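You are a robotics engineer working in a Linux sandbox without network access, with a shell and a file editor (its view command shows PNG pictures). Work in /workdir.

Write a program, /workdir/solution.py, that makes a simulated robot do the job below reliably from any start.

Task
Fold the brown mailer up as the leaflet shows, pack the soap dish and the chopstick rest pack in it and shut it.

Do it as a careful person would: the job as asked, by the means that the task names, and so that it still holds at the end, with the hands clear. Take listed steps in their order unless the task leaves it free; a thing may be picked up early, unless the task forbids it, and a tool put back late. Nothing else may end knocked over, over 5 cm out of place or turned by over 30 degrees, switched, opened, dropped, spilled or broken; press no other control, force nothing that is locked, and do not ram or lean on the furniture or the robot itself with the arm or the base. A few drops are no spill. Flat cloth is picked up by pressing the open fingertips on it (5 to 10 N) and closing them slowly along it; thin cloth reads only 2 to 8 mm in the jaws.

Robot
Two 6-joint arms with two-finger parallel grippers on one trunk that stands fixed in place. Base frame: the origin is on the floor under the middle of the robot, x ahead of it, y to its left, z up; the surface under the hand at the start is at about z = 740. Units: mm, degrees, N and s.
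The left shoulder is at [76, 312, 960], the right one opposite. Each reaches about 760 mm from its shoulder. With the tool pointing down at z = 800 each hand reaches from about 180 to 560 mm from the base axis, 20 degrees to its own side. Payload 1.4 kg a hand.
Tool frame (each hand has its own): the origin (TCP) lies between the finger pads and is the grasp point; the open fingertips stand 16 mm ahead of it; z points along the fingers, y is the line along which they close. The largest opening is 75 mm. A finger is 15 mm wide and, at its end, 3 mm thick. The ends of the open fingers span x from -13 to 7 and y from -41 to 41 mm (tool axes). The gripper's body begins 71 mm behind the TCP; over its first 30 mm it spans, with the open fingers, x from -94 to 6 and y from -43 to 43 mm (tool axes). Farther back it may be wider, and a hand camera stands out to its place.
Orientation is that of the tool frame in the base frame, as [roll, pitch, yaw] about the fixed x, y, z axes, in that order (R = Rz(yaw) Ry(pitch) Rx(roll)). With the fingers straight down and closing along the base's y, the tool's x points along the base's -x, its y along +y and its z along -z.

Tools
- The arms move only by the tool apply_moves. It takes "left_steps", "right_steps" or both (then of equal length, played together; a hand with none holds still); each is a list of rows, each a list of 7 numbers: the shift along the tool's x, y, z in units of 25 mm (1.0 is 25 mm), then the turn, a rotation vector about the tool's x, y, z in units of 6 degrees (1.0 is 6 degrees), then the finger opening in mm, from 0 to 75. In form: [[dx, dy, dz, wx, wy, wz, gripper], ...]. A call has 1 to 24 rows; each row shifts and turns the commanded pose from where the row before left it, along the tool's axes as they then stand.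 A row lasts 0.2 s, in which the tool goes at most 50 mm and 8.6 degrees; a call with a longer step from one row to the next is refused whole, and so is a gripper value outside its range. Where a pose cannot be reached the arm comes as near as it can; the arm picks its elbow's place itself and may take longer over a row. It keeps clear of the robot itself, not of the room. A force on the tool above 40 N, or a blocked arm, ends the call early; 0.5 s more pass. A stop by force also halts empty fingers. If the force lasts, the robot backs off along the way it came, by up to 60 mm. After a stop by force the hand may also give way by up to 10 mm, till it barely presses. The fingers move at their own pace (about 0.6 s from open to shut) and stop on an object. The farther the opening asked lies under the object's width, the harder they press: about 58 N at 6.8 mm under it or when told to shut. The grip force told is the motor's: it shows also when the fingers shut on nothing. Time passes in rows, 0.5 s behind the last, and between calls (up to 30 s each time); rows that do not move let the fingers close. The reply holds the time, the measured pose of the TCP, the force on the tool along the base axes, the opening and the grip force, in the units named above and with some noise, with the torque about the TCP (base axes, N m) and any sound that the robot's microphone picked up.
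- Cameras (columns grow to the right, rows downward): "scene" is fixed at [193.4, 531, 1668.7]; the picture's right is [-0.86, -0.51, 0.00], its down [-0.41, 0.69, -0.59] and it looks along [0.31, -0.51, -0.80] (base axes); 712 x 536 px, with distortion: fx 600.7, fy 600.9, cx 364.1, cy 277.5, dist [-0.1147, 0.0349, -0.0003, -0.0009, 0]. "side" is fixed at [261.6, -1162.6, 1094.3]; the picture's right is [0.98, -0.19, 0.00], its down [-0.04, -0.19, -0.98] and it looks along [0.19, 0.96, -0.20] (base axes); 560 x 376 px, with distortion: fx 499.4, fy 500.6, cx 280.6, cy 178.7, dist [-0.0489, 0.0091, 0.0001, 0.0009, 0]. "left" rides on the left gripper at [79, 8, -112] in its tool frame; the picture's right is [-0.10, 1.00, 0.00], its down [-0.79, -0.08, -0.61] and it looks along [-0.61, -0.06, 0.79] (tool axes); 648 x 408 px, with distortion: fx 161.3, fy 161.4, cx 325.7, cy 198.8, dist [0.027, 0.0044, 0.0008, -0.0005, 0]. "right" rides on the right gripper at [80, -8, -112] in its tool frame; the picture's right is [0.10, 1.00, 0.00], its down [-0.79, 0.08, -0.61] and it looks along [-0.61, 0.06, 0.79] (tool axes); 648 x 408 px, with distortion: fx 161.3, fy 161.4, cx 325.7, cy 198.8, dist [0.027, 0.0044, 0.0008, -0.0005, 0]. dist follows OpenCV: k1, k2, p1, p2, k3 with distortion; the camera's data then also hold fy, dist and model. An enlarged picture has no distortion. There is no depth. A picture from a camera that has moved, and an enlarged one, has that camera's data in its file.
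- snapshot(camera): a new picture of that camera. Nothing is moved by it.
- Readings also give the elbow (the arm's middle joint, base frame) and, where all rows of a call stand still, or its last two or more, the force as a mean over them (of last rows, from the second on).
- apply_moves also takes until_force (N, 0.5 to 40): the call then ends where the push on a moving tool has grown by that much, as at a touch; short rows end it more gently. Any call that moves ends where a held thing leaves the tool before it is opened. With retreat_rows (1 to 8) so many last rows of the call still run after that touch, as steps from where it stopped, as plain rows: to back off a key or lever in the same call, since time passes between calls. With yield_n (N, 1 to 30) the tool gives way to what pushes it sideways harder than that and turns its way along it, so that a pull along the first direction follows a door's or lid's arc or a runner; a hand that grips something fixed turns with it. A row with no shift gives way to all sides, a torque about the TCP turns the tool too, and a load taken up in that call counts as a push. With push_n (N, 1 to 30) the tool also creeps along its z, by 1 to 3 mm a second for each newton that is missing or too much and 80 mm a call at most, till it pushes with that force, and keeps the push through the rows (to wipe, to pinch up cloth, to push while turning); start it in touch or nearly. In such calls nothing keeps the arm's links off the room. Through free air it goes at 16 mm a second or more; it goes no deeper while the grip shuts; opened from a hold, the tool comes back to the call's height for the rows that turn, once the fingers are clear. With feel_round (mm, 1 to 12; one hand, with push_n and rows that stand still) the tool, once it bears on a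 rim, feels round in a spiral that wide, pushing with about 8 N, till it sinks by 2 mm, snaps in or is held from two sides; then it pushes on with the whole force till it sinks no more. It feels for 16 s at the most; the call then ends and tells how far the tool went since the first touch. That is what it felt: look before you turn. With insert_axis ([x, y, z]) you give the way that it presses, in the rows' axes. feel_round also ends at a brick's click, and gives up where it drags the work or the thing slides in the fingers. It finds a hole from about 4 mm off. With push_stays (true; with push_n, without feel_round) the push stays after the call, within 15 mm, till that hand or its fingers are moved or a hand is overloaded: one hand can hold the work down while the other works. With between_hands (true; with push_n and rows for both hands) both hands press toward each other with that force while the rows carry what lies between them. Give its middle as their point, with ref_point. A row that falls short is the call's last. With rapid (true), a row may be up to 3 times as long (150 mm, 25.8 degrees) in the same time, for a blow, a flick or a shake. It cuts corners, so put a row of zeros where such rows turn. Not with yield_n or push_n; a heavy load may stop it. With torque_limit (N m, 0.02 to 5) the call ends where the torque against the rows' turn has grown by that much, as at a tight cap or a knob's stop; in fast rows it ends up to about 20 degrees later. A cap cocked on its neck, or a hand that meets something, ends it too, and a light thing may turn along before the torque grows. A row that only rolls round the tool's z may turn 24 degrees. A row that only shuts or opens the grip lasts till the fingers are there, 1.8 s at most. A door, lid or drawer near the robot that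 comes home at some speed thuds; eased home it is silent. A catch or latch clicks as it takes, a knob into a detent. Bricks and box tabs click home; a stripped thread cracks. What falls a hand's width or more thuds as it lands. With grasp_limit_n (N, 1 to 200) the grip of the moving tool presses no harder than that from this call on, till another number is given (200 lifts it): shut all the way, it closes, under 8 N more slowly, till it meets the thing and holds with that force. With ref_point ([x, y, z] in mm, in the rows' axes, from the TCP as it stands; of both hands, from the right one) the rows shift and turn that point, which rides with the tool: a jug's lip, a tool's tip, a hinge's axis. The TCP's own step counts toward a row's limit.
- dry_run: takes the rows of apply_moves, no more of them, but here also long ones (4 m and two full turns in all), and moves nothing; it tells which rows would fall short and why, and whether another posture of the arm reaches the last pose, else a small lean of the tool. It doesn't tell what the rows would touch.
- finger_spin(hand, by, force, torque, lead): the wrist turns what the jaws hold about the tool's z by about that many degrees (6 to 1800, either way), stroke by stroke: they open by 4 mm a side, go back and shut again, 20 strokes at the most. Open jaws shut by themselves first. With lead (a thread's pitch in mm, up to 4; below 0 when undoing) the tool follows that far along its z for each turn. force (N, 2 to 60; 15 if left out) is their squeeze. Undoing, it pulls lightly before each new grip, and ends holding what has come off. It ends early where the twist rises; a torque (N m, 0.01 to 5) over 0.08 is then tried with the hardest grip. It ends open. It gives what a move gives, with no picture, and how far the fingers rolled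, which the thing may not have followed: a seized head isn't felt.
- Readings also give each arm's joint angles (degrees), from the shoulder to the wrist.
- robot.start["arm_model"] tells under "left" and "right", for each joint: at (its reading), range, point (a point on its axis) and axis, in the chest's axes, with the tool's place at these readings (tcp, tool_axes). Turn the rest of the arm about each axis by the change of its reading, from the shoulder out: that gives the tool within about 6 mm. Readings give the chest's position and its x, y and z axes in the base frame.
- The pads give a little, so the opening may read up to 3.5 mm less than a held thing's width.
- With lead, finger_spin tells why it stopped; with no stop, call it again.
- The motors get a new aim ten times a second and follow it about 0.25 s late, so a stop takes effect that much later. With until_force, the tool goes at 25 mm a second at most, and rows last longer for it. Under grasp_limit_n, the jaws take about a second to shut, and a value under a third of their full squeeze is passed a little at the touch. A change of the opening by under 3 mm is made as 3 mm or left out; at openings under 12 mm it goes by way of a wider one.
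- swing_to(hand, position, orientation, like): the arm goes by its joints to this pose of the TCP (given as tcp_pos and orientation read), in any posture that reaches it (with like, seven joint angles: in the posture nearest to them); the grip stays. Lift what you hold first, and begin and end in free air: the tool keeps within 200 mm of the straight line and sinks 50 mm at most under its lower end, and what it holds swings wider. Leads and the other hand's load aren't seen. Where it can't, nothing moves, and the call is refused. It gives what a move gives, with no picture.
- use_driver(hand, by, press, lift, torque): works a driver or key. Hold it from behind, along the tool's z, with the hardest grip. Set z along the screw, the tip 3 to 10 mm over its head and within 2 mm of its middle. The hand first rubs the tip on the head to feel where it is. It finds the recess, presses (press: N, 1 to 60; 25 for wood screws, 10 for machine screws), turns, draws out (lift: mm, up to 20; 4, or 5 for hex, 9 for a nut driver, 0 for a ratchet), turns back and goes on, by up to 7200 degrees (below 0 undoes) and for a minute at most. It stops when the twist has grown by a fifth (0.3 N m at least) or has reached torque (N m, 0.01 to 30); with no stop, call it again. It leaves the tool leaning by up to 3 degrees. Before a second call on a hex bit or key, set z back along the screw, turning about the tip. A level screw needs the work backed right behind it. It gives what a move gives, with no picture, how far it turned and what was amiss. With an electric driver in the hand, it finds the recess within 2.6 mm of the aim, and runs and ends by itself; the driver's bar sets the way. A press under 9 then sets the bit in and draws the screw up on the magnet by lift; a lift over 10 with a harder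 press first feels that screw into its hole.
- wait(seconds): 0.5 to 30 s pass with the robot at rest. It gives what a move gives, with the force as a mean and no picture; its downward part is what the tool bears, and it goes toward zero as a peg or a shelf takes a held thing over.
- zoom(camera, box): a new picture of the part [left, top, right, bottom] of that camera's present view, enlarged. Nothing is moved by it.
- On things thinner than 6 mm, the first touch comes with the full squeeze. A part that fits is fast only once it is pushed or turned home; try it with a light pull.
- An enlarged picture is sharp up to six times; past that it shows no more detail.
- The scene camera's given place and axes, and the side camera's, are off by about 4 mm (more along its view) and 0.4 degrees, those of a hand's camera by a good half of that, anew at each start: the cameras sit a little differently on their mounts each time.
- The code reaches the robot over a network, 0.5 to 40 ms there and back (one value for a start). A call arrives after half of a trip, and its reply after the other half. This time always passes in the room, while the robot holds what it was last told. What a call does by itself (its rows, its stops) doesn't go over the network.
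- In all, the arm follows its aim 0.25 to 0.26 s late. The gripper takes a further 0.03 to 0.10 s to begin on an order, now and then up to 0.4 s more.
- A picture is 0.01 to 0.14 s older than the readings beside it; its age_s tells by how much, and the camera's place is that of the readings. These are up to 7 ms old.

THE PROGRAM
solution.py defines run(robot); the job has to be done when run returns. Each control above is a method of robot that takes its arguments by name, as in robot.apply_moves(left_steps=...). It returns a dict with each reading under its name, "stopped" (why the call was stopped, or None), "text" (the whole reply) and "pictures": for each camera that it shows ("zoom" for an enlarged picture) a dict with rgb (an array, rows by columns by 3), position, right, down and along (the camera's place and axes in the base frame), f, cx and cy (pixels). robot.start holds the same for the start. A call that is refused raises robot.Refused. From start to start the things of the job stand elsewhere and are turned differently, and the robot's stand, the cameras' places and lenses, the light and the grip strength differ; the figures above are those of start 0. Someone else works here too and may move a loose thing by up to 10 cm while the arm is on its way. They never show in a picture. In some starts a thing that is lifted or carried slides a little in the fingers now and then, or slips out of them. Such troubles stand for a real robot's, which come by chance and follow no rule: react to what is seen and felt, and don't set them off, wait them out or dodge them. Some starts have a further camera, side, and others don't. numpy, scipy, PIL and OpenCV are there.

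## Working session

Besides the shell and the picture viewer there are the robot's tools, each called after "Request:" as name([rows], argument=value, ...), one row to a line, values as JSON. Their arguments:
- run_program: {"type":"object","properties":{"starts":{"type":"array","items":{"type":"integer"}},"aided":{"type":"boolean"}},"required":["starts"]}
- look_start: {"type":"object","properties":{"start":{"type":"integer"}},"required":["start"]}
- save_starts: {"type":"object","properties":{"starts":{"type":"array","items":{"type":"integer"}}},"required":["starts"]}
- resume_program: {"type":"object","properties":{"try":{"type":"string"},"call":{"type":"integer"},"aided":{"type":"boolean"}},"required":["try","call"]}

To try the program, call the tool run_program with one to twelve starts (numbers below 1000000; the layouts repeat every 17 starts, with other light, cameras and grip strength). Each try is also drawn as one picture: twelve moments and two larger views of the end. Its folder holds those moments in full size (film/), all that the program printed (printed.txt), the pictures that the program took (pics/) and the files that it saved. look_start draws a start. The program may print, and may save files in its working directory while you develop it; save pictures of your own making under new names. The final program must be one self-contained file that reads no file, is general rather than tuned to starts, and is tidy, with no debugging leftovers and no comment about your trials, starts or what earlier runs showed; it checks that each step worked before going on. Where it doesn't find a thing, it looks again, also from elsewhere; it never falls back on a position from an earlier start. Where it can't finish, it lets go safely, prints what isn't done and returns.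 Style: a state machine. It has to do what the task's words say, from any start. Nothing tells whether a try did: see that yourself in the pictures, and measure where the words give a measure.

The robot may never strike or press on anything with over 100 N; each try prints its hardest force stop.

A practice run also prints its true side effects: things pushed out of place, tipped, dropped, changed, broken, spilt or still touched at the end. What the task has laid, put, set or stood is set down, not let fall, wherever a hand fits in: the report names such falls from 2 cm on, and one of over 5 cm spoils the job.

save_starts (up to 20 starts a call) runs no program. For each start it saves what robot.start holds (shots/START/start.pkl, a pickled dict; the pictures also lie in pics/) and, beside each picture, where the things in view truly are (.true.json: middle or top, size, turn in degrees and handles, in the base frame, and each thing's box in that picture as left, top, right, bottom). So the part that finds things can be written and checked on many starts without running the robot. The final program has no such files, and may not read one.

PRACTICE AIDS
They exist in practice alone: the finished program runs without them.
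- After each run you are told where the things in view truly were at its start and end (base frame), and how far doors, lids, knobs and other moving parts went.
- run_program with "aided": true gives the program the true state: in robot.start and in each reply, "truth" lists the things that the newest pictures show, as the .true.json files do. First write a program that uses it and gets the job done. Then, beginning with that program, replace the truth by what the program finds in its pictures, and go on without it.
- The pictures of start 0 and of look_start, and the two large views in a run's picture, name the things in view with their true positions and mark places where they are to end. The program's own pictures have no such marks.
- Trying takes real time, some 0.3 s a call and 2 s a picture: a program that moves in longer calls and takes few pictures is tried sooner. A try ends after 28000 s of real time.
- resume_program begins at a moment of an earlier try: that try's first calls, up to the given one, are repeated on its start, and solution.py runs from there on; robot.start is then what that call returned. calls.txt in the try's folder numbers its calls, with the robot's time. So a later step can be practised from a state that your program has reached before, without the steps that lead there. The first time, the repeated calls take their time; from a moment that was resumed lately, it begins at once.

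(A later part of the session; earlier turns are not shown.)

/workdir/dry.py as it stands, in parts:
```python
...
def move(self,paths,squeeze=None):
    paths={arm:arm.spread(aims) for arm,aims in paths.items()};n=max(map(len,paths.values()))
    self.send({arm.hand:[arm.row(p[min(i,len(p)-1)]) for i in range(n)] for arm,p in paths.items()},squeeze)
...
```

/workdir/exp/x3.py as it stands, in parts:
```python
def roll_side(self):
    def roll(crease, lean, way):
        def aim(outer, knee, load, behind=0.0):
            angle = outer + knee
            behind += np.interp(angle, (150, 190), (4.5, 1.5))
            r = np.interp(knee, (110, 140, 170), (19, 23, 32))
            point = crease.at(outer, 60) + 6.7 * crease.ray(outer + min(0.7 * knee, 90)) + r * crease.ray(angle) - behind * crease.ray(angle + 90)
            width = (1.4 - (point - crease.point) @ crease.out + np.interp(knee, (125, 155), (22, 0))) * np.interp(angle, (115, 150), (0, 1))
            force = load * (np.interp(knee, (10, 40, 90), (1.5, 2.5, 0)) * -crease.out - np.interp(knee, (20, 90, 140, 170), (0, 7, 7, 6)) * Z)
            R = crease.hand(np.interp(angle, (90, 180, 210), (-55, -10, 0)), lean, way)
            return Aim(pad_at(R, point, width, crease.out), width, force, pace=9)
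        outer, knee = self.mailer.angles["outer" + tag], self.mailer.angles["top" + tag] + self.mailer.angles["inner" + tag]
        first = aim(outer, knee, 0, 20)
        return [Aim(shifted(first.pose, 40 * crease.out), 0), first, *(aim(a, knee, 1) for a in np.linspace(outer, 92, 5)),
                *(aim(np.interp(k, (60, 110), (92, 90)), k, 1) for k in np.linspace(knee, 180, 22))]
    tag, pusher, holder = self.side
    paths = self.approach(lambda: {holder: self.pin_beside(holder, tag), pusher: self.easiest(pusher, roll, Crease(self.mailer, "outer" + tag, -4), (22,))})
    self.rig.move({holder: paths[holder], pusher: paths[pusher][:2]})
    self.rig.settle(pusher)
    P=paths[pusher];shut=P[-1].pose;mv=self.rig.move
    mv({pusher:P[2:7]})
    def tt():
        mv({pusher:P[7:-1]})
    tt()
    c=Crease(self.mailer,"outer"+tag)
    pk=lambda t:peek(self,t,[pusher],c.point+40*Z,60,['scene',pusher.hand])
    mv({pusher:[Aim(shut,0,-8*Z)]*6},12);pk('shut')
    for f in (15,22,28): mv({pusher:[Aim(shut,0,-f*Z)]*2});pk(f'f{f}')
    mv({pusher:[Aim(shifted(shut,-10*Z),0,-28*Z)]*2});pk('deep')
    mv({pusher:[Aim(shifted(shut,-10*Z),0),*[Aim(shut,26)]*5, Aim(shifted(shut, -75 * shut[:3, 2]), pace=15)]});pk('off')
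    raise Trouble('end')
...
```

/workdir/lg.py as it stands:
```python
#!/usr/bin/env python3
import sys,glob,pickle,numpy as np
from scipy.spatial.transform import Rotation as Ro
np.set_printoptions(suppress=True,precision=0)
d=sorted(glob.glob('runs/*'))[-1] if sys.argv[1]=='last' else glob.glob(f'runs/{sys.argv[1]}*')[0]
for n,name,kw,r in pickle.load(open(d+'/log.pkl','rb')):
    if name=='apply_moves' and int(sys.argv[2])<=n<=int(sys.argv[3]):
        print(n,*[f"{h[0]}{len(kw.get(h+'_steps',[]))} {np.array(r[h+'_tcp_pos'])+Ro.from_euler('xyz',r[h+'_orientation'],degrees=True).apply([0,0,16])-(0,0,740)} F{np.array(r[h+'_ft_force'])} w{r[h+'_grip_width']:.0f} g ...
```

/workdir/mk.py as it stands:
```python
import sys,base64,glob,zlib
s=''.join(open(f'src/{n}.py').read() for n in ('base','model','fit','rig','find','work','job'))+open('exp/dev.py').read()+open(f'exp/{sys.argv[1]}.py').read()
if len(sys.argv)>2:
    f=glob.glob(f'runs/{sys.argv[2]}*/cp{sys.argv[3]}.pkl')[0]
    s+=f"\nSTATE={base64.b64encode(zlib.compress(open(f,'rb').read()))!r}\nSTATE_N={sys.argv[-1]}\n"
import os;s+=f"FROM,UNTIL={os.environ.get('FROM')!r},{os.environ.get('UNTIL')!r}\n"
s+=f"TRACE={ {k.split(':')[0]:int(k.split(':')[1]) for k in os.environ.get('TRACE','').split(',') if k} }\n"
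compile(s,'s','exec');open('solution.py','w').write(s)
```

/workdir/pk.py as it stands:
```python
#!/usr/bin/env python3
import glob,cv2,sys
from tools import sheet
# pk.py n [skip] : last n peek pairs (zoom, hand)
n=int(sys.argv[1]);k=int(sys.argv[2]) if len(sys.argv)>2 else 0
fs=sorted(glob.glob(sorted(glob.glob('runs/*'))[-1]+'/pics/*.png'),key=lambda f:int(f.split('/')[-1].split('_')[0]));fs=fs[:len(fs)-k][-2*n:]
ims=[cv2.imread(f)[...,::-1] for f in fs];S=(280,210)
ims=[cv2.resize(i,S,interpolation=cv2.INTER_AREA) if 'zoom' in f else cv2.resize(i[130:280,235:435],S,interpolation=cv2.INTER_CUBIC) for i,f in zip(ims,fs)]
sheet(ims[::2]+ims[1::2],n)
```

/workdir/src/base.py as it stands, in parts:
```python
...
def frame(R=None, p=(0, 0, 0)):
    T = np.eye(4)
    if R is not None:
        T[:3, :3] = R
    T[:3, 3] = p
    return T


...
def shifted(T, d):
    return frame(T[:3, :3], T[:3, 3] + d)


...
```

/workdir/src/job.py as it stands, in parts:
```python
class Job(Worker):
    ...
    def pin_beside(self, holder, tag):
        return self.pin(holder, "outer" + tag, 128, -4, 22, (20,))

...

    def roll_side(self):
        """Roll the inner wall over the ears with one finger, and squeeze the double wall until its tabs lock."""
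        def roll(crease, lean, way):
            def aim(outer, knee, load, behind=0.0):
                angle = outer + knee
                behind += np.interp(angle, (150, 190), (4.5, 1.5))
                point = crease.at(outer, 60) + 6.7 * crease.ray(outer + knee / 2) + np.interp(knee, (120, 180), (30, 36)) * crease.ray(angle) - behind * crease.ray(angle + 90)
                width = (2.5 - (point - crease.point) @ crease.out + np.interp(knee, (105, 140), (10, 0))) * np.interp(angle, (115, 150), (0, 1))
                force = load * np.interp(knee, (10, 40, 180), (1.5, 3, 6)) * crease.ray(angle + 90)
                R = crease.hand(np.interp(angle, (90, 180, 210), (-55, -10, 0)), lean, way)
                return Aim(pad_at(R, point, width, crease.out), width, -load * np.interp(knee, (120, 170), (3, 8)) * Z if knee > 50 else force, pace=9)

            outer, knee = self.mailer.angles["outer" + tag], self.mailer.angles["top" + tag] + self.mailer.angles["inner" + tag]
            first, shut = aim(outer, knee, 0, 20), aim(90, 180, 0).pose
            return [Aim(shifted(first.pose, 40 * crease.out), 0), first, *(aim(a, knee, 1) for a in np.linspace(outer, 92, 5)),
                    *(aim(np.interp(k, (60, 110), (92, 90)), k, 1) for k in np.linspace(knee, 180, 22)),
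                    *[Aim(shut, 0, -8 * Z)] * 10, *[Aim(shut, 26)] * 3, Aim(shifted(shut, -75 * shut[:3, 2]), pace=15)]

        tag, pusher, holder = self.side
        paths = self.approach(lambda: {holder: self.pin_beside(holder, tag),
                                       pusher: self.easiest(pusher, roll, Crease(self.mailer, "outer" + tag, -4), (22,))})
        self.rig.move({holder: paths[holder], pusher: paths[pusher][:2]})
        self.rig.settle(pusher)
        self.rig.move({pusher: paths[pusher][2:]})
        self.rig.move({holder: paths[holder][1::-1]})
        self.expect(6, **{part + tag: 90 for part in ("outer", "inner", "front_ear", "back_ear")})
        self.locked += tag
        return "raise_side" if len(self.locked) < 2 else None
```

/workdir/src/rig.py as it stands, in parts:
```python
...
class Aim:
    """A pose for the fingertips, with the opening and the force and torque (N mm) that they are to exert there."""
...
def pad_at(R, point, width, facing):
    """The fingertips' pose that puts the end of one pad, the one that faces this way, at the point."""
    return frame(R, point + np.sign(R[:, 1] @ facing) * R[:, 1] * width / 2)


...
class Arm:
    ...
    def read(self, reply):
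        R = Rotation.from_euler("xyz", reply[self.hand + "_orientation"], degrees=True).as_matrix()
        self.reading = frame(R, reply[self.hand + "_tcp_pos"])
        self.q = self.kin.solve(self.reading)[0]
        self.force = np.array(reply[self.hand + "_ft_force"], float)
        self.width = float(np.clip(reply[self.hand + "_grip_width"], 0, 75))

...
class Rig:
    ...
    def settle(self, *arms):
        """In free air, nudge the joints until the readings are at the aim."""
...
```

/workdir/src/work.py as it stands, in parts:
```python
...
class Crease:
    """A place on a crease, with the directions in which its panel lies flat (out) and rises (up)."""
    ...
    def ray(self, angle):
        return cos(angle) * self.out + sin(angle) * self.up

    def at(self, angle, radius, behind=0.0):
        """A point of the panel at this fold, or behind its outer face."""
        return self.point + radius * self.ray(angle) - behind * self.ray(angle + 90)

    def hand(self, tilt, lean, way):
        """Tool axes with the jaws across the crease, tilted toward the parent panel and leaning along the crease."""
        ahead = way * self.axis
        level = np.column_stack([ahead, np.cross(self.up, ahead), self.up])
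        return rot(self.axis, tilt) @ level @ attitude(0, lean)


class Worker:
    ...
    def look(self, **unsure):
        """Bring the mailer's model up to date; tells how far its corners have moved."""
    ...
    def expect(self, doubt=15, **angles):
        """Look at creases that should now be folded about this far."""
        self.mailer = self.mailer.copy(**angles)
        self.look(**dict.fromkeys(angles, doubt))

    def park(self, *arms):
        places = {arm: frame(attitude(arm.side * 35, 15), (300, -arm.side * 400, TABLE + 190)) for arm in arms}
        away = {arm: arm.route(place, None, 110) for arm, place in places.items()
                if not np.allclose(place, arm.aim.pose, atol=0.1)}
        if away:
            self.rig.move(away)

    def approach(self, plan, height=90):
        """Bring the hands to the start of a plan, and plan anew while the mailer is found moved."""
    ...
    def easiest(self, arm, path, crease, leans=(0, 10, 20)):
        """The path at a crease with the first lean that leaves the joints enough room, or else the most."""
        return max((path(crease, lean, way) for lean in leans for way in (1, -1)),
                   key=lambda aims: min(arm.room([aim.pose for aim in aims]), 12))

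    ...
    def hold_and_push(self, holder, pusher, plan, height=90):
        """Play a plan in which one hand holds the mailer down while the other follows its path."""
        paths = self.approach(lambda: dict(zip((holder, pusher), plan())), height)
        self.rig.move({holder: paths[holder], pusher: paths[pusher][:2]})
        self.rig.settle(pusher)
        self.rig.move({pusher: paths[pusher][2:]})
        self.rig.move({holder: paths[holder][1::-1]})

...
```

Request:
resume_program(try="042_start12", call=399, aided=true)

```text
start 12: the program ran to its end; ended at 415 s after 44 calls; force stops 1, the hardest at 71 N; side effects: post box is still touched; post box right side is still touched; post box right inner is still touched; picture: runs/044_start12/film.png
truly, at the start (base frame, mm): brown mailer middle [384.0, -7.0, 741.0], turned -128.0 degrees; soap dish middle [530.0, 313.0, 749.0], turned 112.0 degrees; brown mailer inside top [387.0, -9.0, 743.0], turned -128.0 degrees; chopstick rest pack middle [433.0, -319.0, 748.0], turned 134.0 degrees; brown mailer right back ear middle [379.0, -155.0, 741.0], turned to 0.0 degrees (shut 90.0, open 0.0); brown mailer right outer wall middle [306.0, -109.0, 741.0], turned to -0.0 degrees (shut 90.0, open 0.0); brown mailer right wall top middle [285.0, -135.0, 741.0], turned to 0.0 degrees (shut 90.0, open 0.0); brown mailer right inner wall middle [265.0, -161.0, 741.0], turned to 0.0 degrees (shut 90.0, open 0.0); brown mailer right lid wing middle [456.0, -200.0, 741.0], turned to 0.0 degrees (shut 90.0, open 0.0); brown mailer back wall middle [453.0, -60.0, 741.0], turned to -0.0 degrees (shut 90.0, open 0.0); brown mailer right front ear middle [242.0, -50.0, 741.0], turned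 to -0.0 degrees (shut 90.0, open 0.0); brown mailer lid middle [521.0, -113.0, 741.0], turned to -0.0 degrees (shut 90.0, open 0.0); brown mailer front wall middle [315.0, 46.0, 741.0], turned to 0.0 degrees (shut 90.0, open 0.0); brown mailer tuck flap middle [587.0, -163.0, 741.0], turned to -0.0 degrees (shut 90.0, open 0.0); brown mailer left back ear middle [526.0, 36.0, 741.0], turned to 0.0 degrees (shut 90.0, open 0.0); brown mailer left lid wing middle [589.0, -27.0, 741.0], turned to 0.0 degrees (shut 90.0, open 0.0)
truly, at the end (base frame, mm): brown mailer middle [420.0, -1.0, 741.0], turned -93.0 degrees; soap dish middle [381.0, 459.0, 749.0], turned 180.0 degrees; brown mailer inside top [424.0, -1.0, 743.0], turned -93.0 degrees; chopstick rest pack middle [380.0, -464.0, 748.0], turned 180.0 degrees; brown mailer right outer wall middle [415.0, -100.0, 772.0], turned to 89.6 degrees (shut 90.0, open 0.0); brown mailer right inner wall middle [416.0, -91.0, 774.0], turned to 104.8 degrees (shut 90.0, open 0.0); brown mailer right front ear middle [383.0, -94.0, 770.0], turned to 90.0 degrees (shut 90.0, open 0.0); brown mailer right wall top middle [415.0, -96.0, 803.0], turned to 70.2 degrees (shut 90.0, open 0.0); brown mailer right back ear middle [447.0, -97.0, 770.0], turned to 90.0 degrees (shut 90.0, open 0.0); brown mailer front wall middle [362.0, 2.0, 771.0], turned to 89.8 degrees (shut 90.0, open 0.0); brown mailer back wall middle [477.0, -4.0, 772.0], turned to 90.8 degrees (shut 90.0, open 0.0); brown mailer left outer wall middle [426.0, 127.0, 742.0], turned to 0.1 degrees (shut 90.0, open 0.0); brown mailer left front ear middle [360.0, 121.0, 770.0], turned to -17.6 degrees (shut 90.0, open 0.0); brown mailer left back ear middle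 [496.0, 112.0, 770.0], turned to -31.6 degrees (shut 90.0, open 0.0); brown mailer left wall top middle [427.0, 161.0, 742.0], turned to 0.0 degrees (shut 90.0, open 0.0); brown mailer right lid wing middle [490.0, -114.0, 855.0], turned to -1.4 degrees (shut 90.0, open 0.0)
truly, parts that move: brown mailer right back ear turns from 90 (shut) to 0 (open) degrees: 0 at the start, 0 to 99.6 on the way, 90 at the end; brown mailer right outer wall turns from 90 (shut) to 0 (open) degrees: -0 at the start, -0 to 90.7 on the way, 89.6 at the end; brown mailer right wall top turns from 90 (shut) to 0 (open) degrees: 0 at the start, 0 to 80.5 on the way, 70.2 at the end; brown mailer right inner wall turns from 90 (shut) to 0 (open) degrees: 0 at the start, 0 to 104.8 on the way, 104.8 at the end; brown mailer right lid wing turns from 90 (shut) to 0 (open) degrees: 0 at the start, -1.4 to 0 on the way, -1.4 at the end; brown mailer back wall turns from 90 (shut) to 0 (open) degrees: -0 at the start, -0 to 91.3 on the way, 90.8 at the end; brown mailer right front ear turns from 90 (shut) to 0 (open) degrees: -0 at the start, -0 to 104.6 on the way, 90 at the end; brown mailer lid turns from 90 (shut) to 0 (open) degrees: -0 at the start, -19.8 to -0 on the way, -19.8 at the end
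real 52 EXC Trouble('stopped in row 2 (right hand): the force on the tool passed its limit at 71 N (the read
```

```bash
cd /workdir && ./p; ./pk.py 6
```

```text
runs/044_start12
== roll_side cp399 t0
[404] q0.90 box 417,-2,-92 outerR=42
 412 e[2 4 4]F[0 -2 -0]w4 innerR=24 outerR=91 topR=11
 415 e[3 9 6]F[-1 -1 2]w34 innerR=32 topR=22
 418 e[2 9 -2]F[3 1 2]w47 innerR=34 outerR=86 topR=55
 421 e[2 3 -5]F[-2 -3 5]w50 outerR=80 topR=80
 424 e[2 7 -0]F[-1 1 5]w47 feR=105 innerR=48 outerR=85 topR=73
 427 e[-1 4 -8]F[-0 -1 1]w28 beR=93 feR=93 innerR=71 outerR=88 topR=80
 430 e[-2 1 1]F[-0 -2 13]w16 innerR=89 outerR=90 topR=78
[433] shut r e[-0.9 2.4 1.4] F[-2. 0. 12.] w16 box 417,-3,-92
[436] f15 r e[-1.4 1.8 -0. ] F[-3. -2. 17.] w16 box 417,-3,-92
[439] f22 r e[-2.3 2.1 -2.2] F[-2. -1. 22.] w16 box 417,-3,-92
[442] f28 r e[-6.4 -0.4 -9.1] F[-2. -0. 27.] w17 box 417,-3,-92
 ! 443 stopped in row 2 (right hand): the force on the tool passed its limit at 71 N (the readings are from after the stop); the commanded pose is now the me
EXC Trouble('stopped in row 2 (right hand): the force on the tool passed its limit at 71 N (the readings are from after the stop); the commanded pose is n [('play', 1485), ('roll_side', 1534), ('move', 714), ('send2', 1504), ('send', 1495), ('send', 704)]
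```

```bash
cd /workdir
sed -i 's/(20, 90, 140, 170), (0, 7, 7, 6)/(20, 90, 135, 160), (0, 7, 5, 0)/; s/mv({pusher:\[Aim(shut,0,-8\*Z)\]\*6},12)/mv({pusher:[Aim(shut,0)]*6},22)/; s/for f in (15,22,28)/for f in (6,12,18)/; /pk(.deep.)/d; s/Aim(shifted(shut,-10\*Z),0),/Aim(shut,0),/' exp/x3.py; TRACE=tt:3 python3 mk.py x3 042 399
```

```text
(no output)
```

Request:
resume_program(try="042_start12", call=399, aided=true)

```text
start 12: the program ran to its end; ended at 417 s after 46 calls; force stops 0; side effects: post box is still touched; picture: runs/045_start12/film.png
truly, at the start (base frame, mm): brown mailer middle [384.0, -7.0, 741.0], turned -128.0 degrees; soap dish middle [530.0, 313.0, 749.0], turned 112.0 degrees; brown mailer inside top [387.0, -9.0, 743.0], turned -128.0 degrees; chopstick rest pack middle [433.0, -319.0, 748.0], turned 134.0 degrees; brown mailer right back ear middle [379.0, -155.0, 741.0], turned to 0.0 degrees (shut 90.0, open 0.0); brown mailer right outer wall middle [306.0, -109.0, 741.0], turned to -0.0 degrees (shut 90.0, open 0.0); brown mailer right wall top middle [285.0, -135.0, 741.0], turned to 0.0 degrees (shut 90.0, open 0.0); brown mailer right inner wall middle [265.0, -161.0, 741.0], turned to 0.0 degrees (shut 90.0, open 0.0); brown mailer right lid wing middle [456.0, -200.0, 741.0], turned to 0.0 degrees (shut 90.0, open 0.0); brown mailer back wall middle [453.0, -60.0, 741.0], turned to -0.0 degrees (shut 90.0, open 0.0); brown mailer right front ear middle [242.0, -50.0, 741.0], turned to -0.0 degrees (shut 90.0, open 0.0); brown mailer lid middle [521.0, -113.0, 741.0], turned to -0.0 degrees (shut 90.0, open 0.0); brown mailer front wall middle [315.0, 46.0, 741.0], turned to 0.0 degrees (shut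 90.0, open 0.0); brown mailer tuck flap middle [587.0, -163.0, 741.0], turned to -0.0 degrees (shut 90.0, open 0.0); brown mailer left back ear middle [526.0, 36.0, 741.0], turned to 0.0 degrees (shut 90.0, open 0.0); brown mailer left lid wing middle [589.0, -27.0, 741.0], turned to 0.0 degrees (shut 90.0, open 0.0)
truly, at the end (base frame, mm): brown mailer middle [417.0, -3.0, 741.0], turned -93.0 degrees; soap dish middle [381.0, 459.0, 749.0], turned 180.0 degrees; brown mailer inside top [421.0, -3.0, 743.0], turned -93.0 degrees; chopstick rest pack middle [380.0, -464.0, 748.0], turned 180.0 degrees; brown mailer right inner wall middle [412.0, -113.0, 813.0], turned to 36.5 degrees (shut 90.0, open 0.0); brown mailer front wall middle [359.0, 0.0, 771.0], turned to 89.9 degrees (shut 90.0, open 0.0); brown mailer back wall middle [474.0, -5.0, 772.0], turned to 90.9 degrees (shut 90.0, open 0.0); brown mailer right front ear middle [381.0, -96.0, 770.0], turned to 90.5 degrees (shut 90.0, open 0.0); brown mailer right wall top middle [411.0, -137.0, 792.0], turned to 54.3 degrees (shut 90.0, open 0.0); brown mailer left outer wall middle [423.0, 126.0, 742.0], turned to 0.1 degrees (shut 90.0, open 0.0); brown mailer right outer wall middle [412.0, -120.0, 765.0], turned to 51.8 degrees (shut 90.0, open 0.0); brown mailer left front ear middle [357.0, 119.0, 770.0], turned to -17.6 degrees (shut 90.0, open 0.0); brown mailer right back ear middle [444.0, -99.0, 770.0], turned to 90.4 degrees (shut 90.0, open 0.0); brown mailer left back ear middle [492.0, 111.0, 770.0], turned to -31.6 degrees (shut 90.0, open 0.0); brown mailer right lid wing middle [488.0, -115.0, 855.0], turned to -1.4 degrees (shut 90.0, open 0.0); brown mailer left wall top middle [424.0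, 159.0, 742.0], turned to 0.0 degrees (shut 90.0, open 0.0)
truly, parts that move: brown mailer right back ear turns from 90 (shut) to 0 (open) degrees: 0 at the start, 0 to 99.7 on the way, 90.4 at the end; brown mailer right outer wall turns from 90 (shut) to 0 (open) degrees: -0 at the start, -0 to 90.7 on the way, 51.8 at the end; brown mailer right wall top turns from 90 (shut) to 0 (open) degrees: 0 at the start, 0 to 97.7 on the way, 54.3 at the end; brown mailer right inner wall turns from 90 (shut) to 0 (open) degrees: 0 at the start, 0 to 64.8 on the way, 36.5 at the end; brown mailer right lid wing turns from 90 (shut) to 0 (open) degrees: 0 at the start, -1.4 to 0 on the way, -1.4 at the end; brown mailer back wall turns from 90 (shut) to 0 (open) degrees: -0 at the start, -0 to 91.3 on the way, 90.9 at the end; brown mailer right front ear turns from 90 (shut) to 0 (open) degrees: -0 at the start, -0 to 103.4 on the way, 90.5 at the end; brown mailer lid turns from 90 (shut) to 0 (open) degrees: -0 at the start, -19.8 to -0 on the way, -19.8 at the end
real 53 EXC Trouble('end') [('play', 1485), ('roll_side', 1535)]
```

```bash
cd /workdir && ./p; ./pk.py 5
```

```text
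runs/045_start12
== roll_side cp399 t0
[404] q0.90 box 417,-2,-92 outerR=42
 412 e[2 4 4]F[-0 -2 -0]w4 innerR=24 outerR=91 topR=11
 415 e[2 8 6]F[-2 -1 4]w33 innerR=32 topR=22
 418 e[2 9 -1]F[-1 -0 2]w47 outerR=88 topR=52
 421 e[1 2 -6]F[-1 -1 4]w50 innerR=34 outerR=82 topR=80
 424 e[2 6 1]F[-1 1 5]w47 feR=103 innerR=42 outerR=84 topR=77
 427 e[2 4 2]F[-2 -2 2]w28 beR=95 feR=94 outerR=89 topR=98
 430 e[3 0 12]F[-2 -2 12]w16 innerR=63
[433] shut r e[2.8 2.3 12.3] F[-2. -2. 11.] w16 box 417,-3,-92 topR=95
[436] f6 r e[2.3 2.2 11.3] F[-2. -2. 16.] w16 box 417,-3,-92 innerR=65
[439] f12 r e[1.6 2. 10.5] F[-2. -2. 20.] w16 box 417,-3,-92
[442] f18 r e[0.7 1.5 9.4] F[-4. -2. 26.] w16 box 417,-3,-92
[445] off r e[0.3 2.1 -0.7] F[2. 0. -1.] w26 box 417,-3,-93 beR=90 feR=90 innerR=36 outerR=52 topR=54
EXC Trouble('end') [('play', 1485), ('roll_side', 1535)]
```

```bash
cd /workdir
sed -i 's/(110, 140, 170), (19, 23, 32)/(105, 145), (22, 49)/; s/(20, 90, 135, 160), (0, 7, 5, 0)/(20, 90, 120, 150), (0, 6, 4, 0)/; s/np.linspace(knee, 180, 22)/np.linspace(knee, 162, 22)/; s/shut=P\[-1\].pose;/shut=shifted(P[-1].pose,(P[-1].grip-9.5)\/2*Crease(self.mailer,"outer"+tag).out);/; s/P\[7:-1\]/P[7:]/; s/\*6},22)/*6})/' exp/x3.py; TRACE=tt:3 python3 mk.py x3 042 399
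```

```text
(no output)
```

Request:
resume_program(try="042_start12", call=399, aided=true)

```text
start 12: the program ran to its end; ended at 417 s after 48 calls; force stops 0; side effects: post box is still touched; picture: runs/046_start12/film.png
truly, at the start (base frame, mm): brown mailer middle [384.0, -7.0, 741.0], turned -128.0 degrees; soap dish middle [530.0, 313.0, 749.0], turned 112.0 degrees; brown mailer inside top [387.0, -9.0, 743.0], turned -128.0 degrees; chopstick rest pack middle [433.0, -319.0, 748.0], turned 134.0 degrees; brown mailer right back ear middle [379.0, -155.0, 741.0], turned to 0.0 degrees (shut 90.0, open 0.0); brown mailer right outer wall middle [306.0, -109.0, 741.0], turned to -0.0 degrees (shut 90.0, open 0.0); brown mailer right wall top middle [285.0, -135.0, 741.0], turned to 0.0 degrees (shut 90.0, open 0.0); brown mailer right inner wall middle [265.0, -161.0, 741.0], turned to 0.0 degrees (shut 90.0, open 0.0); brown mailer right lid wing middle [456.0, -200.0, 741.0], turned to 0.0 degrees (shut 90.0, open 0.0); brown mailer back wall middle [453.0, -60.0, 741.0], turned to -0.0 degrees (shut 90.0, open 0.0); brown mailer right front ear middle [242.0, -50.0, 741.0], turned to -0.0 degrees (shut 90.0, open 0.0); brown mailer lid middle [521.0, -113.0, 741.0], turned to -0.0 degrees (shut 90.0, open 0.0); brown mailer front wall middle [315.0, 46.0, 741.0], turned to 0.0 degrees (shut 90.0, open 0.0); brown mailer tuck flap middle [587.0, -163.0, 741.0], turned to -0.0 degrees (shut 90.0, open 0.0); brown mailer left back ear middle [526.0, 36.0, 741.0], turned to 0.0 degrees (shut 90.0, open 0.0); brown mailer left lid wing middle [589.0, -27.0, 741.0], turned to 0.0 degrees (shut 90.0, open 0.0)
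truly, at the end (base frame, mm): brown mailer middle [417.0, -3.0, 741.0], turned -92.0 degrees; soap dish middle [381.0, 459.0, 749.0], turned 180.0 degrees; brown mailer inside top [421.0, -3.0, 743.0], turned -92.0 degrees; chopstick rest pack middle [380.0, -464.0, 748.0], turned 180.0 degrees; brown mailer right wall top middle [413.0, -98.0, 803.0], turned to 69.3 degrees (shut 90.0, open 0.0); brown mailer front wall middle [360.0, 0.0, 771.0], turned to 90.3 degrees (shut 90.0, open 0.0); brown mailer right front ear middle [381.0, -96.0, 770.0], turned to 89.6 degrees (shut 90.0, open 0.0); brown mailer right inner wall middle [413.0, -94.0, 774.0], turned to 109.2 degrees (shut 90.0, open 0.0); brown mailer back wall middle [474.0, -5.0, 772.0], turned to 91.1 degrees (shut 90.0, open 0.0); brown mailer right outer wall middle [413.0, -101.0, 772.0], turned to 89.9 degrees (shut 90.0, open 0.0); brown mailer left outer wall middle [423.0, 126.0, 742.0], turned to 0.1 degrees (shut 90.0, open 0.0); brown mailer left front ear middle [357.0, 119.0, 770.0], turned to -17.6 degrees (shut 90.0, open 0.0); brown mailer right back ear middle [445.0, -99.0, 770.0], turned to 89.6 degrees (shut 90.0, open 0.0); brown mailer left back ear middle [492.0, 111.0, 770.0], turned to -31.6 degrees (shut 90.0, open 0.0); brown mailer right lid wing middle [488.0, -115.0, 855.0], turned to -1.4 degrees (shut 90.0, open 0.0); brown mailer left wall top middle [424.0, 159.0, 742.0], turned to 0.0 degrees (shut 90.0, open 0.0)
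truly, parts that move: brown mailer right back ear turns from 90 (shut) to 0 (open) degrees: 0 at the start, 0 to 99.6 on the way, 89.6 at the end; brown mailer right outer wall turns from 90 (shut) to 0 (open) degrees: -0 at the start, -0 to 90.7 on the way, 89.9 at the end; brown mailer right wall top turns from 90 (shut) to 0 (open) degrees: 0 at the start, 0 to 98.5 on the way, 69.3 at the end; brown mailer right inner wall turns from 90 (shut) to 0 (open) degrees: 0 at the start, 0 to 110.6 on the way, 109.2 at the end; brown mailer right lid wing turns from 90 (shut) to 0 (open) degrees: 0 at the start, -1.4 to 0 on the way, -1.4 at the end; brown mailer back wall turns from 90 (shut) to 0 (open) degrees: -0 at the start, -0 to 91.3 on the way, 91.1 at the end; brown mailer right front ear turns from 90 (shut) to 0 (open) degrees: -0 at the start, -0 to 110.9 on the way, 89.6 at the end; brown mailer lid turns from 90 (shut) to 0 (open) degrees: -0 at the start, -19.8 to -0 on the way, -19.8 at the end
real 58 EXC Trouble('end') [('play', 1485), ('roll_side', 1535)]
```

```bash
cd /workdir && ./p; ./pk.py 5
```

```text
runs/046_start12
== roll_side cp399 t0
[404] q0.90 box 417,-2,-92 outerR=42
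 411 e[2 3 3]F[0 -2 0]w2 innerR=23 outerR=91 topR=10
 414 e[3 9 6]F[-0 -2 1]w29 innerR=32 topR=20
 417 e[3 12 2]F[-1 0 3]w48 innerR=34 topR=39
 420 e[1 2 -7]F[3 1 1]w51 outerR=79 topR=79
 423 e[1 1 2]F[-2 -2 6]w55 innerR=39 topR=76
 426 e[5 9 10]F[-2 -3 5]w55 feR=111 innerR=54 outerR=86 topR=65
 429 e[5 1 6]F[-1 -1 4]w30 beR=95 feR=95 outerR=90 topR=98
 432 e[5 -1 8]F[-1 -1 9]w23 innerR=69 topR=92
[435] shut r e[5.7 0.1 8.9] F[-1. 1. 4.] w9 box 417,-3,-92 beR=90 feR=90 innerR=111 topR=70
[438] f6 r e[5. 0.1 8. ] F[-0. -1. 9.] w8 box 417,-3,-92
[441] f12 r e[4.4 -0.1 7.3] F[-0. -1. 15.] w8 box 417,-3,-92
[444] f18 r e[3.9 -0.8 6.3] F[-2. -2. 20.] w8 box 417,-3,-92
[447] off r e[0.2 -0. 1. ] F[0. 0. 0.] w26 box 417,-3,-92
EXC Trouble('end') [('play', 1485), ('roll_side', 1535)]
```

```bash
cd /workdir
python3 - <<'EOF'
s=open('src/job.py').read()
a=s.index('    def roll_side(self):')
s=s[:a]+'''    def roll_side(self):
        """Roll the inner wall over the ears with one finger, and squeeze its foot until the tabs catch in the slots."""
        def roll(crease, lean, way):
            def aim(outer, knee, load, behind=0.0):
                angle = outer + knee
                point = (crease.at(outer, 60) + 6.7 * crease.ray(outer + min(0.7 * knee, 90))
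                         + np.interp(knee, (105, 145), (22, 51)) * crease.ray(angle)
                         - (behind + np.interp(angle, (150, 190), (4.5, 1.5))) * crease.ray(angle + 90))
                width = 1.4 - (point - crease.point) @ crease.out + np.interp(knee, (125, 155), (22, 2))
                width *= np.interp(angle, (115, 150), (0, 1))
                force = np.interp(knee, (10, 40, 90), (1.5, 2.5, 0)) * crease.out + np.interp(knee, (20, 90, 120, 150), (0, 6, 4, 0)) * Z
                R = crease.hand(np.interp(angle, (90, 180, 210), (-55, -10, 0)), lean, way)
                return Aim(pad_at(R, point, width, crease.out), width, -load * force, pace=9)

            outer, knee = self.mailer.angles["outer" + tag], self.mailer.angles["top" + tag] + self.mailer.angles["inner" + tag]
            first, last = aim(outer, knee, 0, 20), aim(90, 160, 0)
            shut = shifted(last.pose, (last.grip - 9.5) / 2 * crease.out)
            return [Aim(shifted(first.pose, 40 * crease.out), 0), first, *(aim(a, knee, 1) for a in np.linspace(outer, 92, 5)),
                    *(aim(np.interp(k, (60, 110), (92, 90)), k, 1) for k in np.linspace(knee, 160, 22)), last, last,
                    *[Aim(shut, 0)] * 8, *[Aim(shut, 26)] * 4, Aim(shifted(shut, -80 * shut[:3, 2]), pace=15)]

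        tag, pusher, holder = self.side
        self.hold_and_push(holder, pusher, lambda: (
            self.pin_beside(holder, tag), self.easiest(pusher, roll, Crease(self.mailer, "outer" + tag, -4), (22,))))
        self.expect(6, **{part + tag: 90 for part in ("outer", "inner", "front_ear", "back_ear")})
        return "seat_side"

    def seat_side(self):
        """Press on top of the double wall until its tabs click home."""
        def press(crease, lean, way):
            top = frame(crease.hand(0, lean, way), crease.at(90, 64, -4.5))
            return [Aim(shifted(top, 25 * Z), 0), Aim(shifted(top, 6 * Z)), *[Aim(top, force=-22 * Z, pace=4)] * 6, Aim(shifted(top, 30 * Z))]

        tag, arm, other = self.side
        self.park(other)
        aims = self.approach(lambda: {arm: self.easiest(arm, press, Crease(self.mailer, "outer" + tag, -4), (10,))})[arm]
        self.rig.move({arm: aims[:2]})
        self.rig.settle(arm)
        self.rig.move({arm: aims[2:]})
        self.look()
        self.locked += tag
        return "lift_side" if len(self.locked) < 2 else None
'''
open('src/job.py','w').write(s)
EOF
TRACE=seat_side:3 python3 mk.py all 042 399
```

```text
(no output)
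```

Request:
resume_program(try="042_start12", call=399, aided=true)

```text
start 12: the program ran to its end; ended at 598 s after 211 calls; force stops 0; side effects: none; picture: runs/047_start12/film.png
truly, at the start (base frame, mm): brown mailer middle [384.0, -7.0, 741.0], turned -128.0 degrees; soap dish middle [530.0, 313.0, 749.0], turned 112.0 degrees; brown mailer inside top [387.0, -9.0, 743.0], turned -128.0 degrees; chopstick rest pack middle [433.0, -319.0, 748.0], turned 134.0 degrees; brown mailer right back ear middle [379.0, -155.0, 741.0], turned to 0.0 degrees (shut 90.0, open 0.0); brown mailer right outer wall middle [306.0, -109.0, 741.0], turned to -0.0 degrees (shut 90.0, open 0.0); brown mailer right wall top middle [285.0, -135.0, 741.0], turned to 0.0 degrees (shut 90.0, open 0.0); brown mailer right inner wall middle [265.0, -161.0, 741.0], turned to 0.0 degrees (shut 90.0, open 0.0); brown mailer right lid wing middle [456.0, -200.0, 741.0], turned to 0.0 degrees (shut 90.0, open 0.0); brown mailer back wall middle [453.0, -60.0, 741.0], turned to -0.0 degrees (shut 90.0, open 0.0); brown mailer right front ear middle [242.0, -50.0, 741.0], turned to -0.0 degrees (shut 90.0, open 0.0); brown mailer lid middle [521.0, -113.0, 741.0], turned to -0.0 degrees (shut 90.0, open 0.0); brown mailer front wall middle [315.0, 46.0, 741.0], turned to 0.0 degrees (shut 90.0, open 0.0); brown mailer tuck flap middle [587.0, -163.0, 741.0], turned to -0.0 degrees (shut 90.0, open 0.0); brown mailer left back ear middle [526.0, 36.0, 741.0], turned to 0.0 degrees (shut 90.0, open 0.0); brown mailer left lid wing middle [589.0, -27.0, 741.0], turned to 0.0 degrees (shut 90.0, open 0.0)
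truly, at the end (base frame, mm): brown mailer middle [417.0, -6.0, 741.0], turned -91.0 degrees; soap dish middle [381.0, 459.0, 749.0], turned 180.0 degrees; brown mailer inside top [421.0, -6.0, 743.0], turned -91.0 degrees; chopstick rest pack middle [380.0, -464.0, 748.0], turned 180.0 degrees; brown mailer left inner wall middle [420.0, 111.0, 809.0], turned to 71.5 degrees (shut 90.0, open 0.0); brown mailer left wall top middle [421.0, 134.0, 789.0], turned to 25.9 degrees (shut 90.0, open 0.0); brown mailer left lid wing middle [495.0, 102.0, 855.0], turned to -1.3 degrees (shut 90.0, open 0.0); brown mailer left front ear middle [388.0, 90.0, 770.0], turned to 90.5 degrees (shut 90.0, open 0.0); brown mailer left back ear middle [451.0, 89.0, 770.0], turned to 89.3 degrees (shut 90.0, open 0.0); brown mailer left outer wall middle [420.0, 113.0, 764.0], turned to 47.2 degrees (shut 90.0, open 0.0); brown mailer lid middle [492.0, -7.0, 854.0], turned to -20.0 degrees (shut 90.0, open 0.0); brown mailer front wall middle [360.0, -4.0, 771.0], turned to 90.2 degrees (shut 90.0, open 0.0); brown mailer back wall middle [474.0, -7.0, 772.0], turned to 91.2 degrees (shut 90.0, open 0.0); brown mailer tuck flap middle [509.0, -8.0, 934.0], turned to 20.8 degrees (shut 90.0, open 0.0); brown mailer right front ear middle [383.0, -100.0, 770.0], turned to 90.6 degrees (shut 90.0, open 0.0); brown mailer right back ear middle [447.0, -101.0, 770.0], turned to 90.2 degrees (shut 90.0, open 0.0)
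truly, parts that move: brown mailer right back ear turns from 90 (shut) to 0 (open) degrees: 0 at the start, 0 to 99.4 on the way, 90.2 at the end; brown mailer right outer wall turns from 90 (shut) to 0 (open) degrees: -0 at the start, -0 to 90.6 on the way, 42.8 at the end; brown mailer right wall top turns from 90 (shut) to 0 (open) degrees: 0 at the start, 0 to 70.8 on the way, 50.6 at the end; brown mailer right inner wall turns from 90 (shut) to 0 (open) degrees: 0 at the start, 0 to 94.4 on the way, 58.4 at the end; brown mailer right lid wing turns from 90 (shut) to 0 (open) degrees: 0 at the start, -1.4 to 0 on the way, -1.4 at the end; brown mailer back wall turns from 90 (shut) to 0 (open) degrees: -0 at the start, -0 to 91.9 on the way, 91.2 at the end; brown mailer right front ear turns from 90 (shut) to 0 (open) degrees: -0 at the start, -0 to 100.1 on the way, 90.6 at the end; brown mailer lid turns from 90 (shut) to 0 (open) degrees: -0 at the start, -20.1 to -0 on the way, -20 at the end
real 286 == None cp610 t598
```

```bash
cd /workdir && ./p
```

```text
runs/047_start12
== roll_side cp399 t0
[404] q0.89 box 417,-2,-92 outerR=42
[415] q0.73 box 417,-3,-92 beR=89 feR=90 innerR=58 outerR=50 topR=51 BAD outerR:74/50 kneeR:185/109
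== seat_side cp415 t409
[421] q0.71 box 417,-3,-92 BAD outerR:74/50 kneeR:185/109
 424 e[-1 1 -2]F[-0 1 2]w0 innerR=61 topR=53
 430 e[-3 -2 -6]F[2 2 8]w0 innerR=65 outerR=47 topR=56
 445 e[-11 -6 -18]F[-0 -0 -1]w0 innerR=63
 448 e[0 1 2]F[2 -0 0]w0 innerR=58 topR=51
[452] q0.73 box 417,-3,-93 BAD outerR:74/47 kneeR:185/109
== lift_side cp452 t427
[466] q0.83 box 417,-7,-92 innerL=9
[481] q0.83 box 417,-9,-92 back=90 innerL=17
== fold_ears cp481 t462
[486] q0.68 box 417,-9,-92 BAD outerR:73/46 kneeR:185/108
[498] q0.69 box 417,-9,-92 back=82 beL=97 outerR=44 BAD outerR:74/44 kneeR:185/109
[503] q0.67 box 417,-9,-92 BAD outerR:74/44 kneeR:185/109
[515] q0.67 box 418,-8,-92 front=82 feL=98 BAD outerR:73/43 kneeR:185/109
== square_walls cp515 t510
[520] q0.69 box 418,-8,-92 BAD outerR:73/43 kneeR:185/109
[529] q0.71 box 421,-8,-93 front=90 BAD outerR:73/42 kneeR:185/109
[534] q0.70 box 421,-8,-93 BAD outerR:72/42 kneeR:185/109
[543] q0.69 box 418,-7,-92 back=92 BAD outerR:72/43 kneeR:185/109
== raise_side cp543 t536
[548] q0.69 box 418,-7,-92 BAD outerR:72/43 kneeR:185/109
[558] q0.68 box 418,-7,-92 innerL=19 BAD outerR:73/44 kneeR:186/109
== roll_side cp558 t558
[563] q0.66 box 418,-7,-92 outerL=38 topL=2 BAD outerR:73/44 kneeR:186/109 kneeL:14/21
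[575] q0.53 box 418,-6,-92 beL=89 feL=90 innerL=71 outerL=51 topL=26 BAD outerL:94/51 outerR:72/43 kneeR:187/109 kneeL:185/97
== seat_side cp575 t582
[581] q0.64 box 418,-6,-92 BAD outerL:95/51 kneeL:184/97
 584 e[1 0 1]F[-2 -0 1]w0 innerL=84 outerL=48 topL=28
 588 e[-2 2 -7]F[2 0 6]w0 innerL=92 outerL=46 topL=30
 603 e[-9 5 -16]F[-2 1 0]w0 innerL=86
 606 e[2 -1 2]F[2 -0 -0]w0 innerL=72 topL=26
[610] q0.64 box 417,-6,-91 BAD outerL:95/47 kneeL:184/97
== None cp610 t598
```

```bash
cd /workdir && ./lg.py last 405 411; ./lg.py last 564 571; ./lg.py 046 427 445 | cut -d' ' -f1,11-
```

```text
405 l12 [410  29   2] F[-2  5 24] w0 g36 r12 [ 402 -178   50] F[ 0 -0  0] w0 g41
406 l0 [410  29   2] F[-2  5 24] w0 g37 r1 [ 403 -178   51] F[ 1 -0 -2] w0 g42
407 l0 [410  29   2] F[-1  3 24] w0 g37 r1 [ 406 -179   52] F[ 1  1 -2] w0 g41
408 l0 [410  29   2] F[-2  3 23] w0 g36 r24 [413 -85  72] F[-3 -0  4] w48 g1
409 l0 [410  29   3] F[-2  5 24] w0 g37 r24 [414 -92  18] F[-1  1  1] w26 g0
410 l0 [410  29   3] F[-2  4 25] w0 g37 r9 [378 -95  88] F[ 0  1 -1] w26 g0
411 l9 [415  25  41] F[ 2 -0 -2] w0 g37 r0 [378 -95  88] F[ 0  1 -1] w26 g0
564 l12 [420 175  55] F[ 1  0 -0] w0 g41 r12 [408 -35   1] F[-2 -4 23] w0 g41
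565 l1 [420 175  55] F[ 0  0 -0] w0 g41 r0 [408 -35   1] F[-3 -4 24] w0 g42
566 l1 [420 175  55] F[ 0  1 -1] w0 g41 r0 [408 -35   1] F[-2 -4 24] w0 g42
567 l1 [423 175  57] F[ 1 -1 -1] w0 g42 r0 [408 -35   1] F[-2 -3 24] w0 g41
568 l24 [421  78  74] F[-2  1  2] w48 g0 r0 [408 -35   1] F[-2 -4 24] w0 g41
569 l24 [420  85  20] F[ 1 -1  2] w26 g0 r0 [408 -35   1] F[-4 -4 26] w0 g41
570 l9 [388  89  89] F[ 4 -2 -1] w26 g0 r0 [408 -35   1] F[-2 -4 23] w0 g42
571 l0 [388  89  88] F[ 1 -0 -0] w26 g0 r9 [415 -33  40] F[ 0 -0 -1] w0 g42
427 4 23] w0 g36 r3 [415 -84  24] F[-1 -1  4] w30 g1
430 4 25] w0 g37 r1 [415 -88  23] F[-1 -1  9] w23 g13
433 3 25] w0 g36 r6 [415 -95  24] F[-1  1  4] w9 g54
436 4 23] w0 g37 r3 [414 -95  23] F[-0 -1  9] w8 g54
439 3 24] w0 g37 r3 [413 -95  23] F[-0 -1 15] w8 g54
442 4 23] w0 g37 r3 [413 -96  21] F[-2 -2 20] w8 g54
445 4 25] w0 g37 r16 [381 -93  86] F[0 0 0] w26 g0
```

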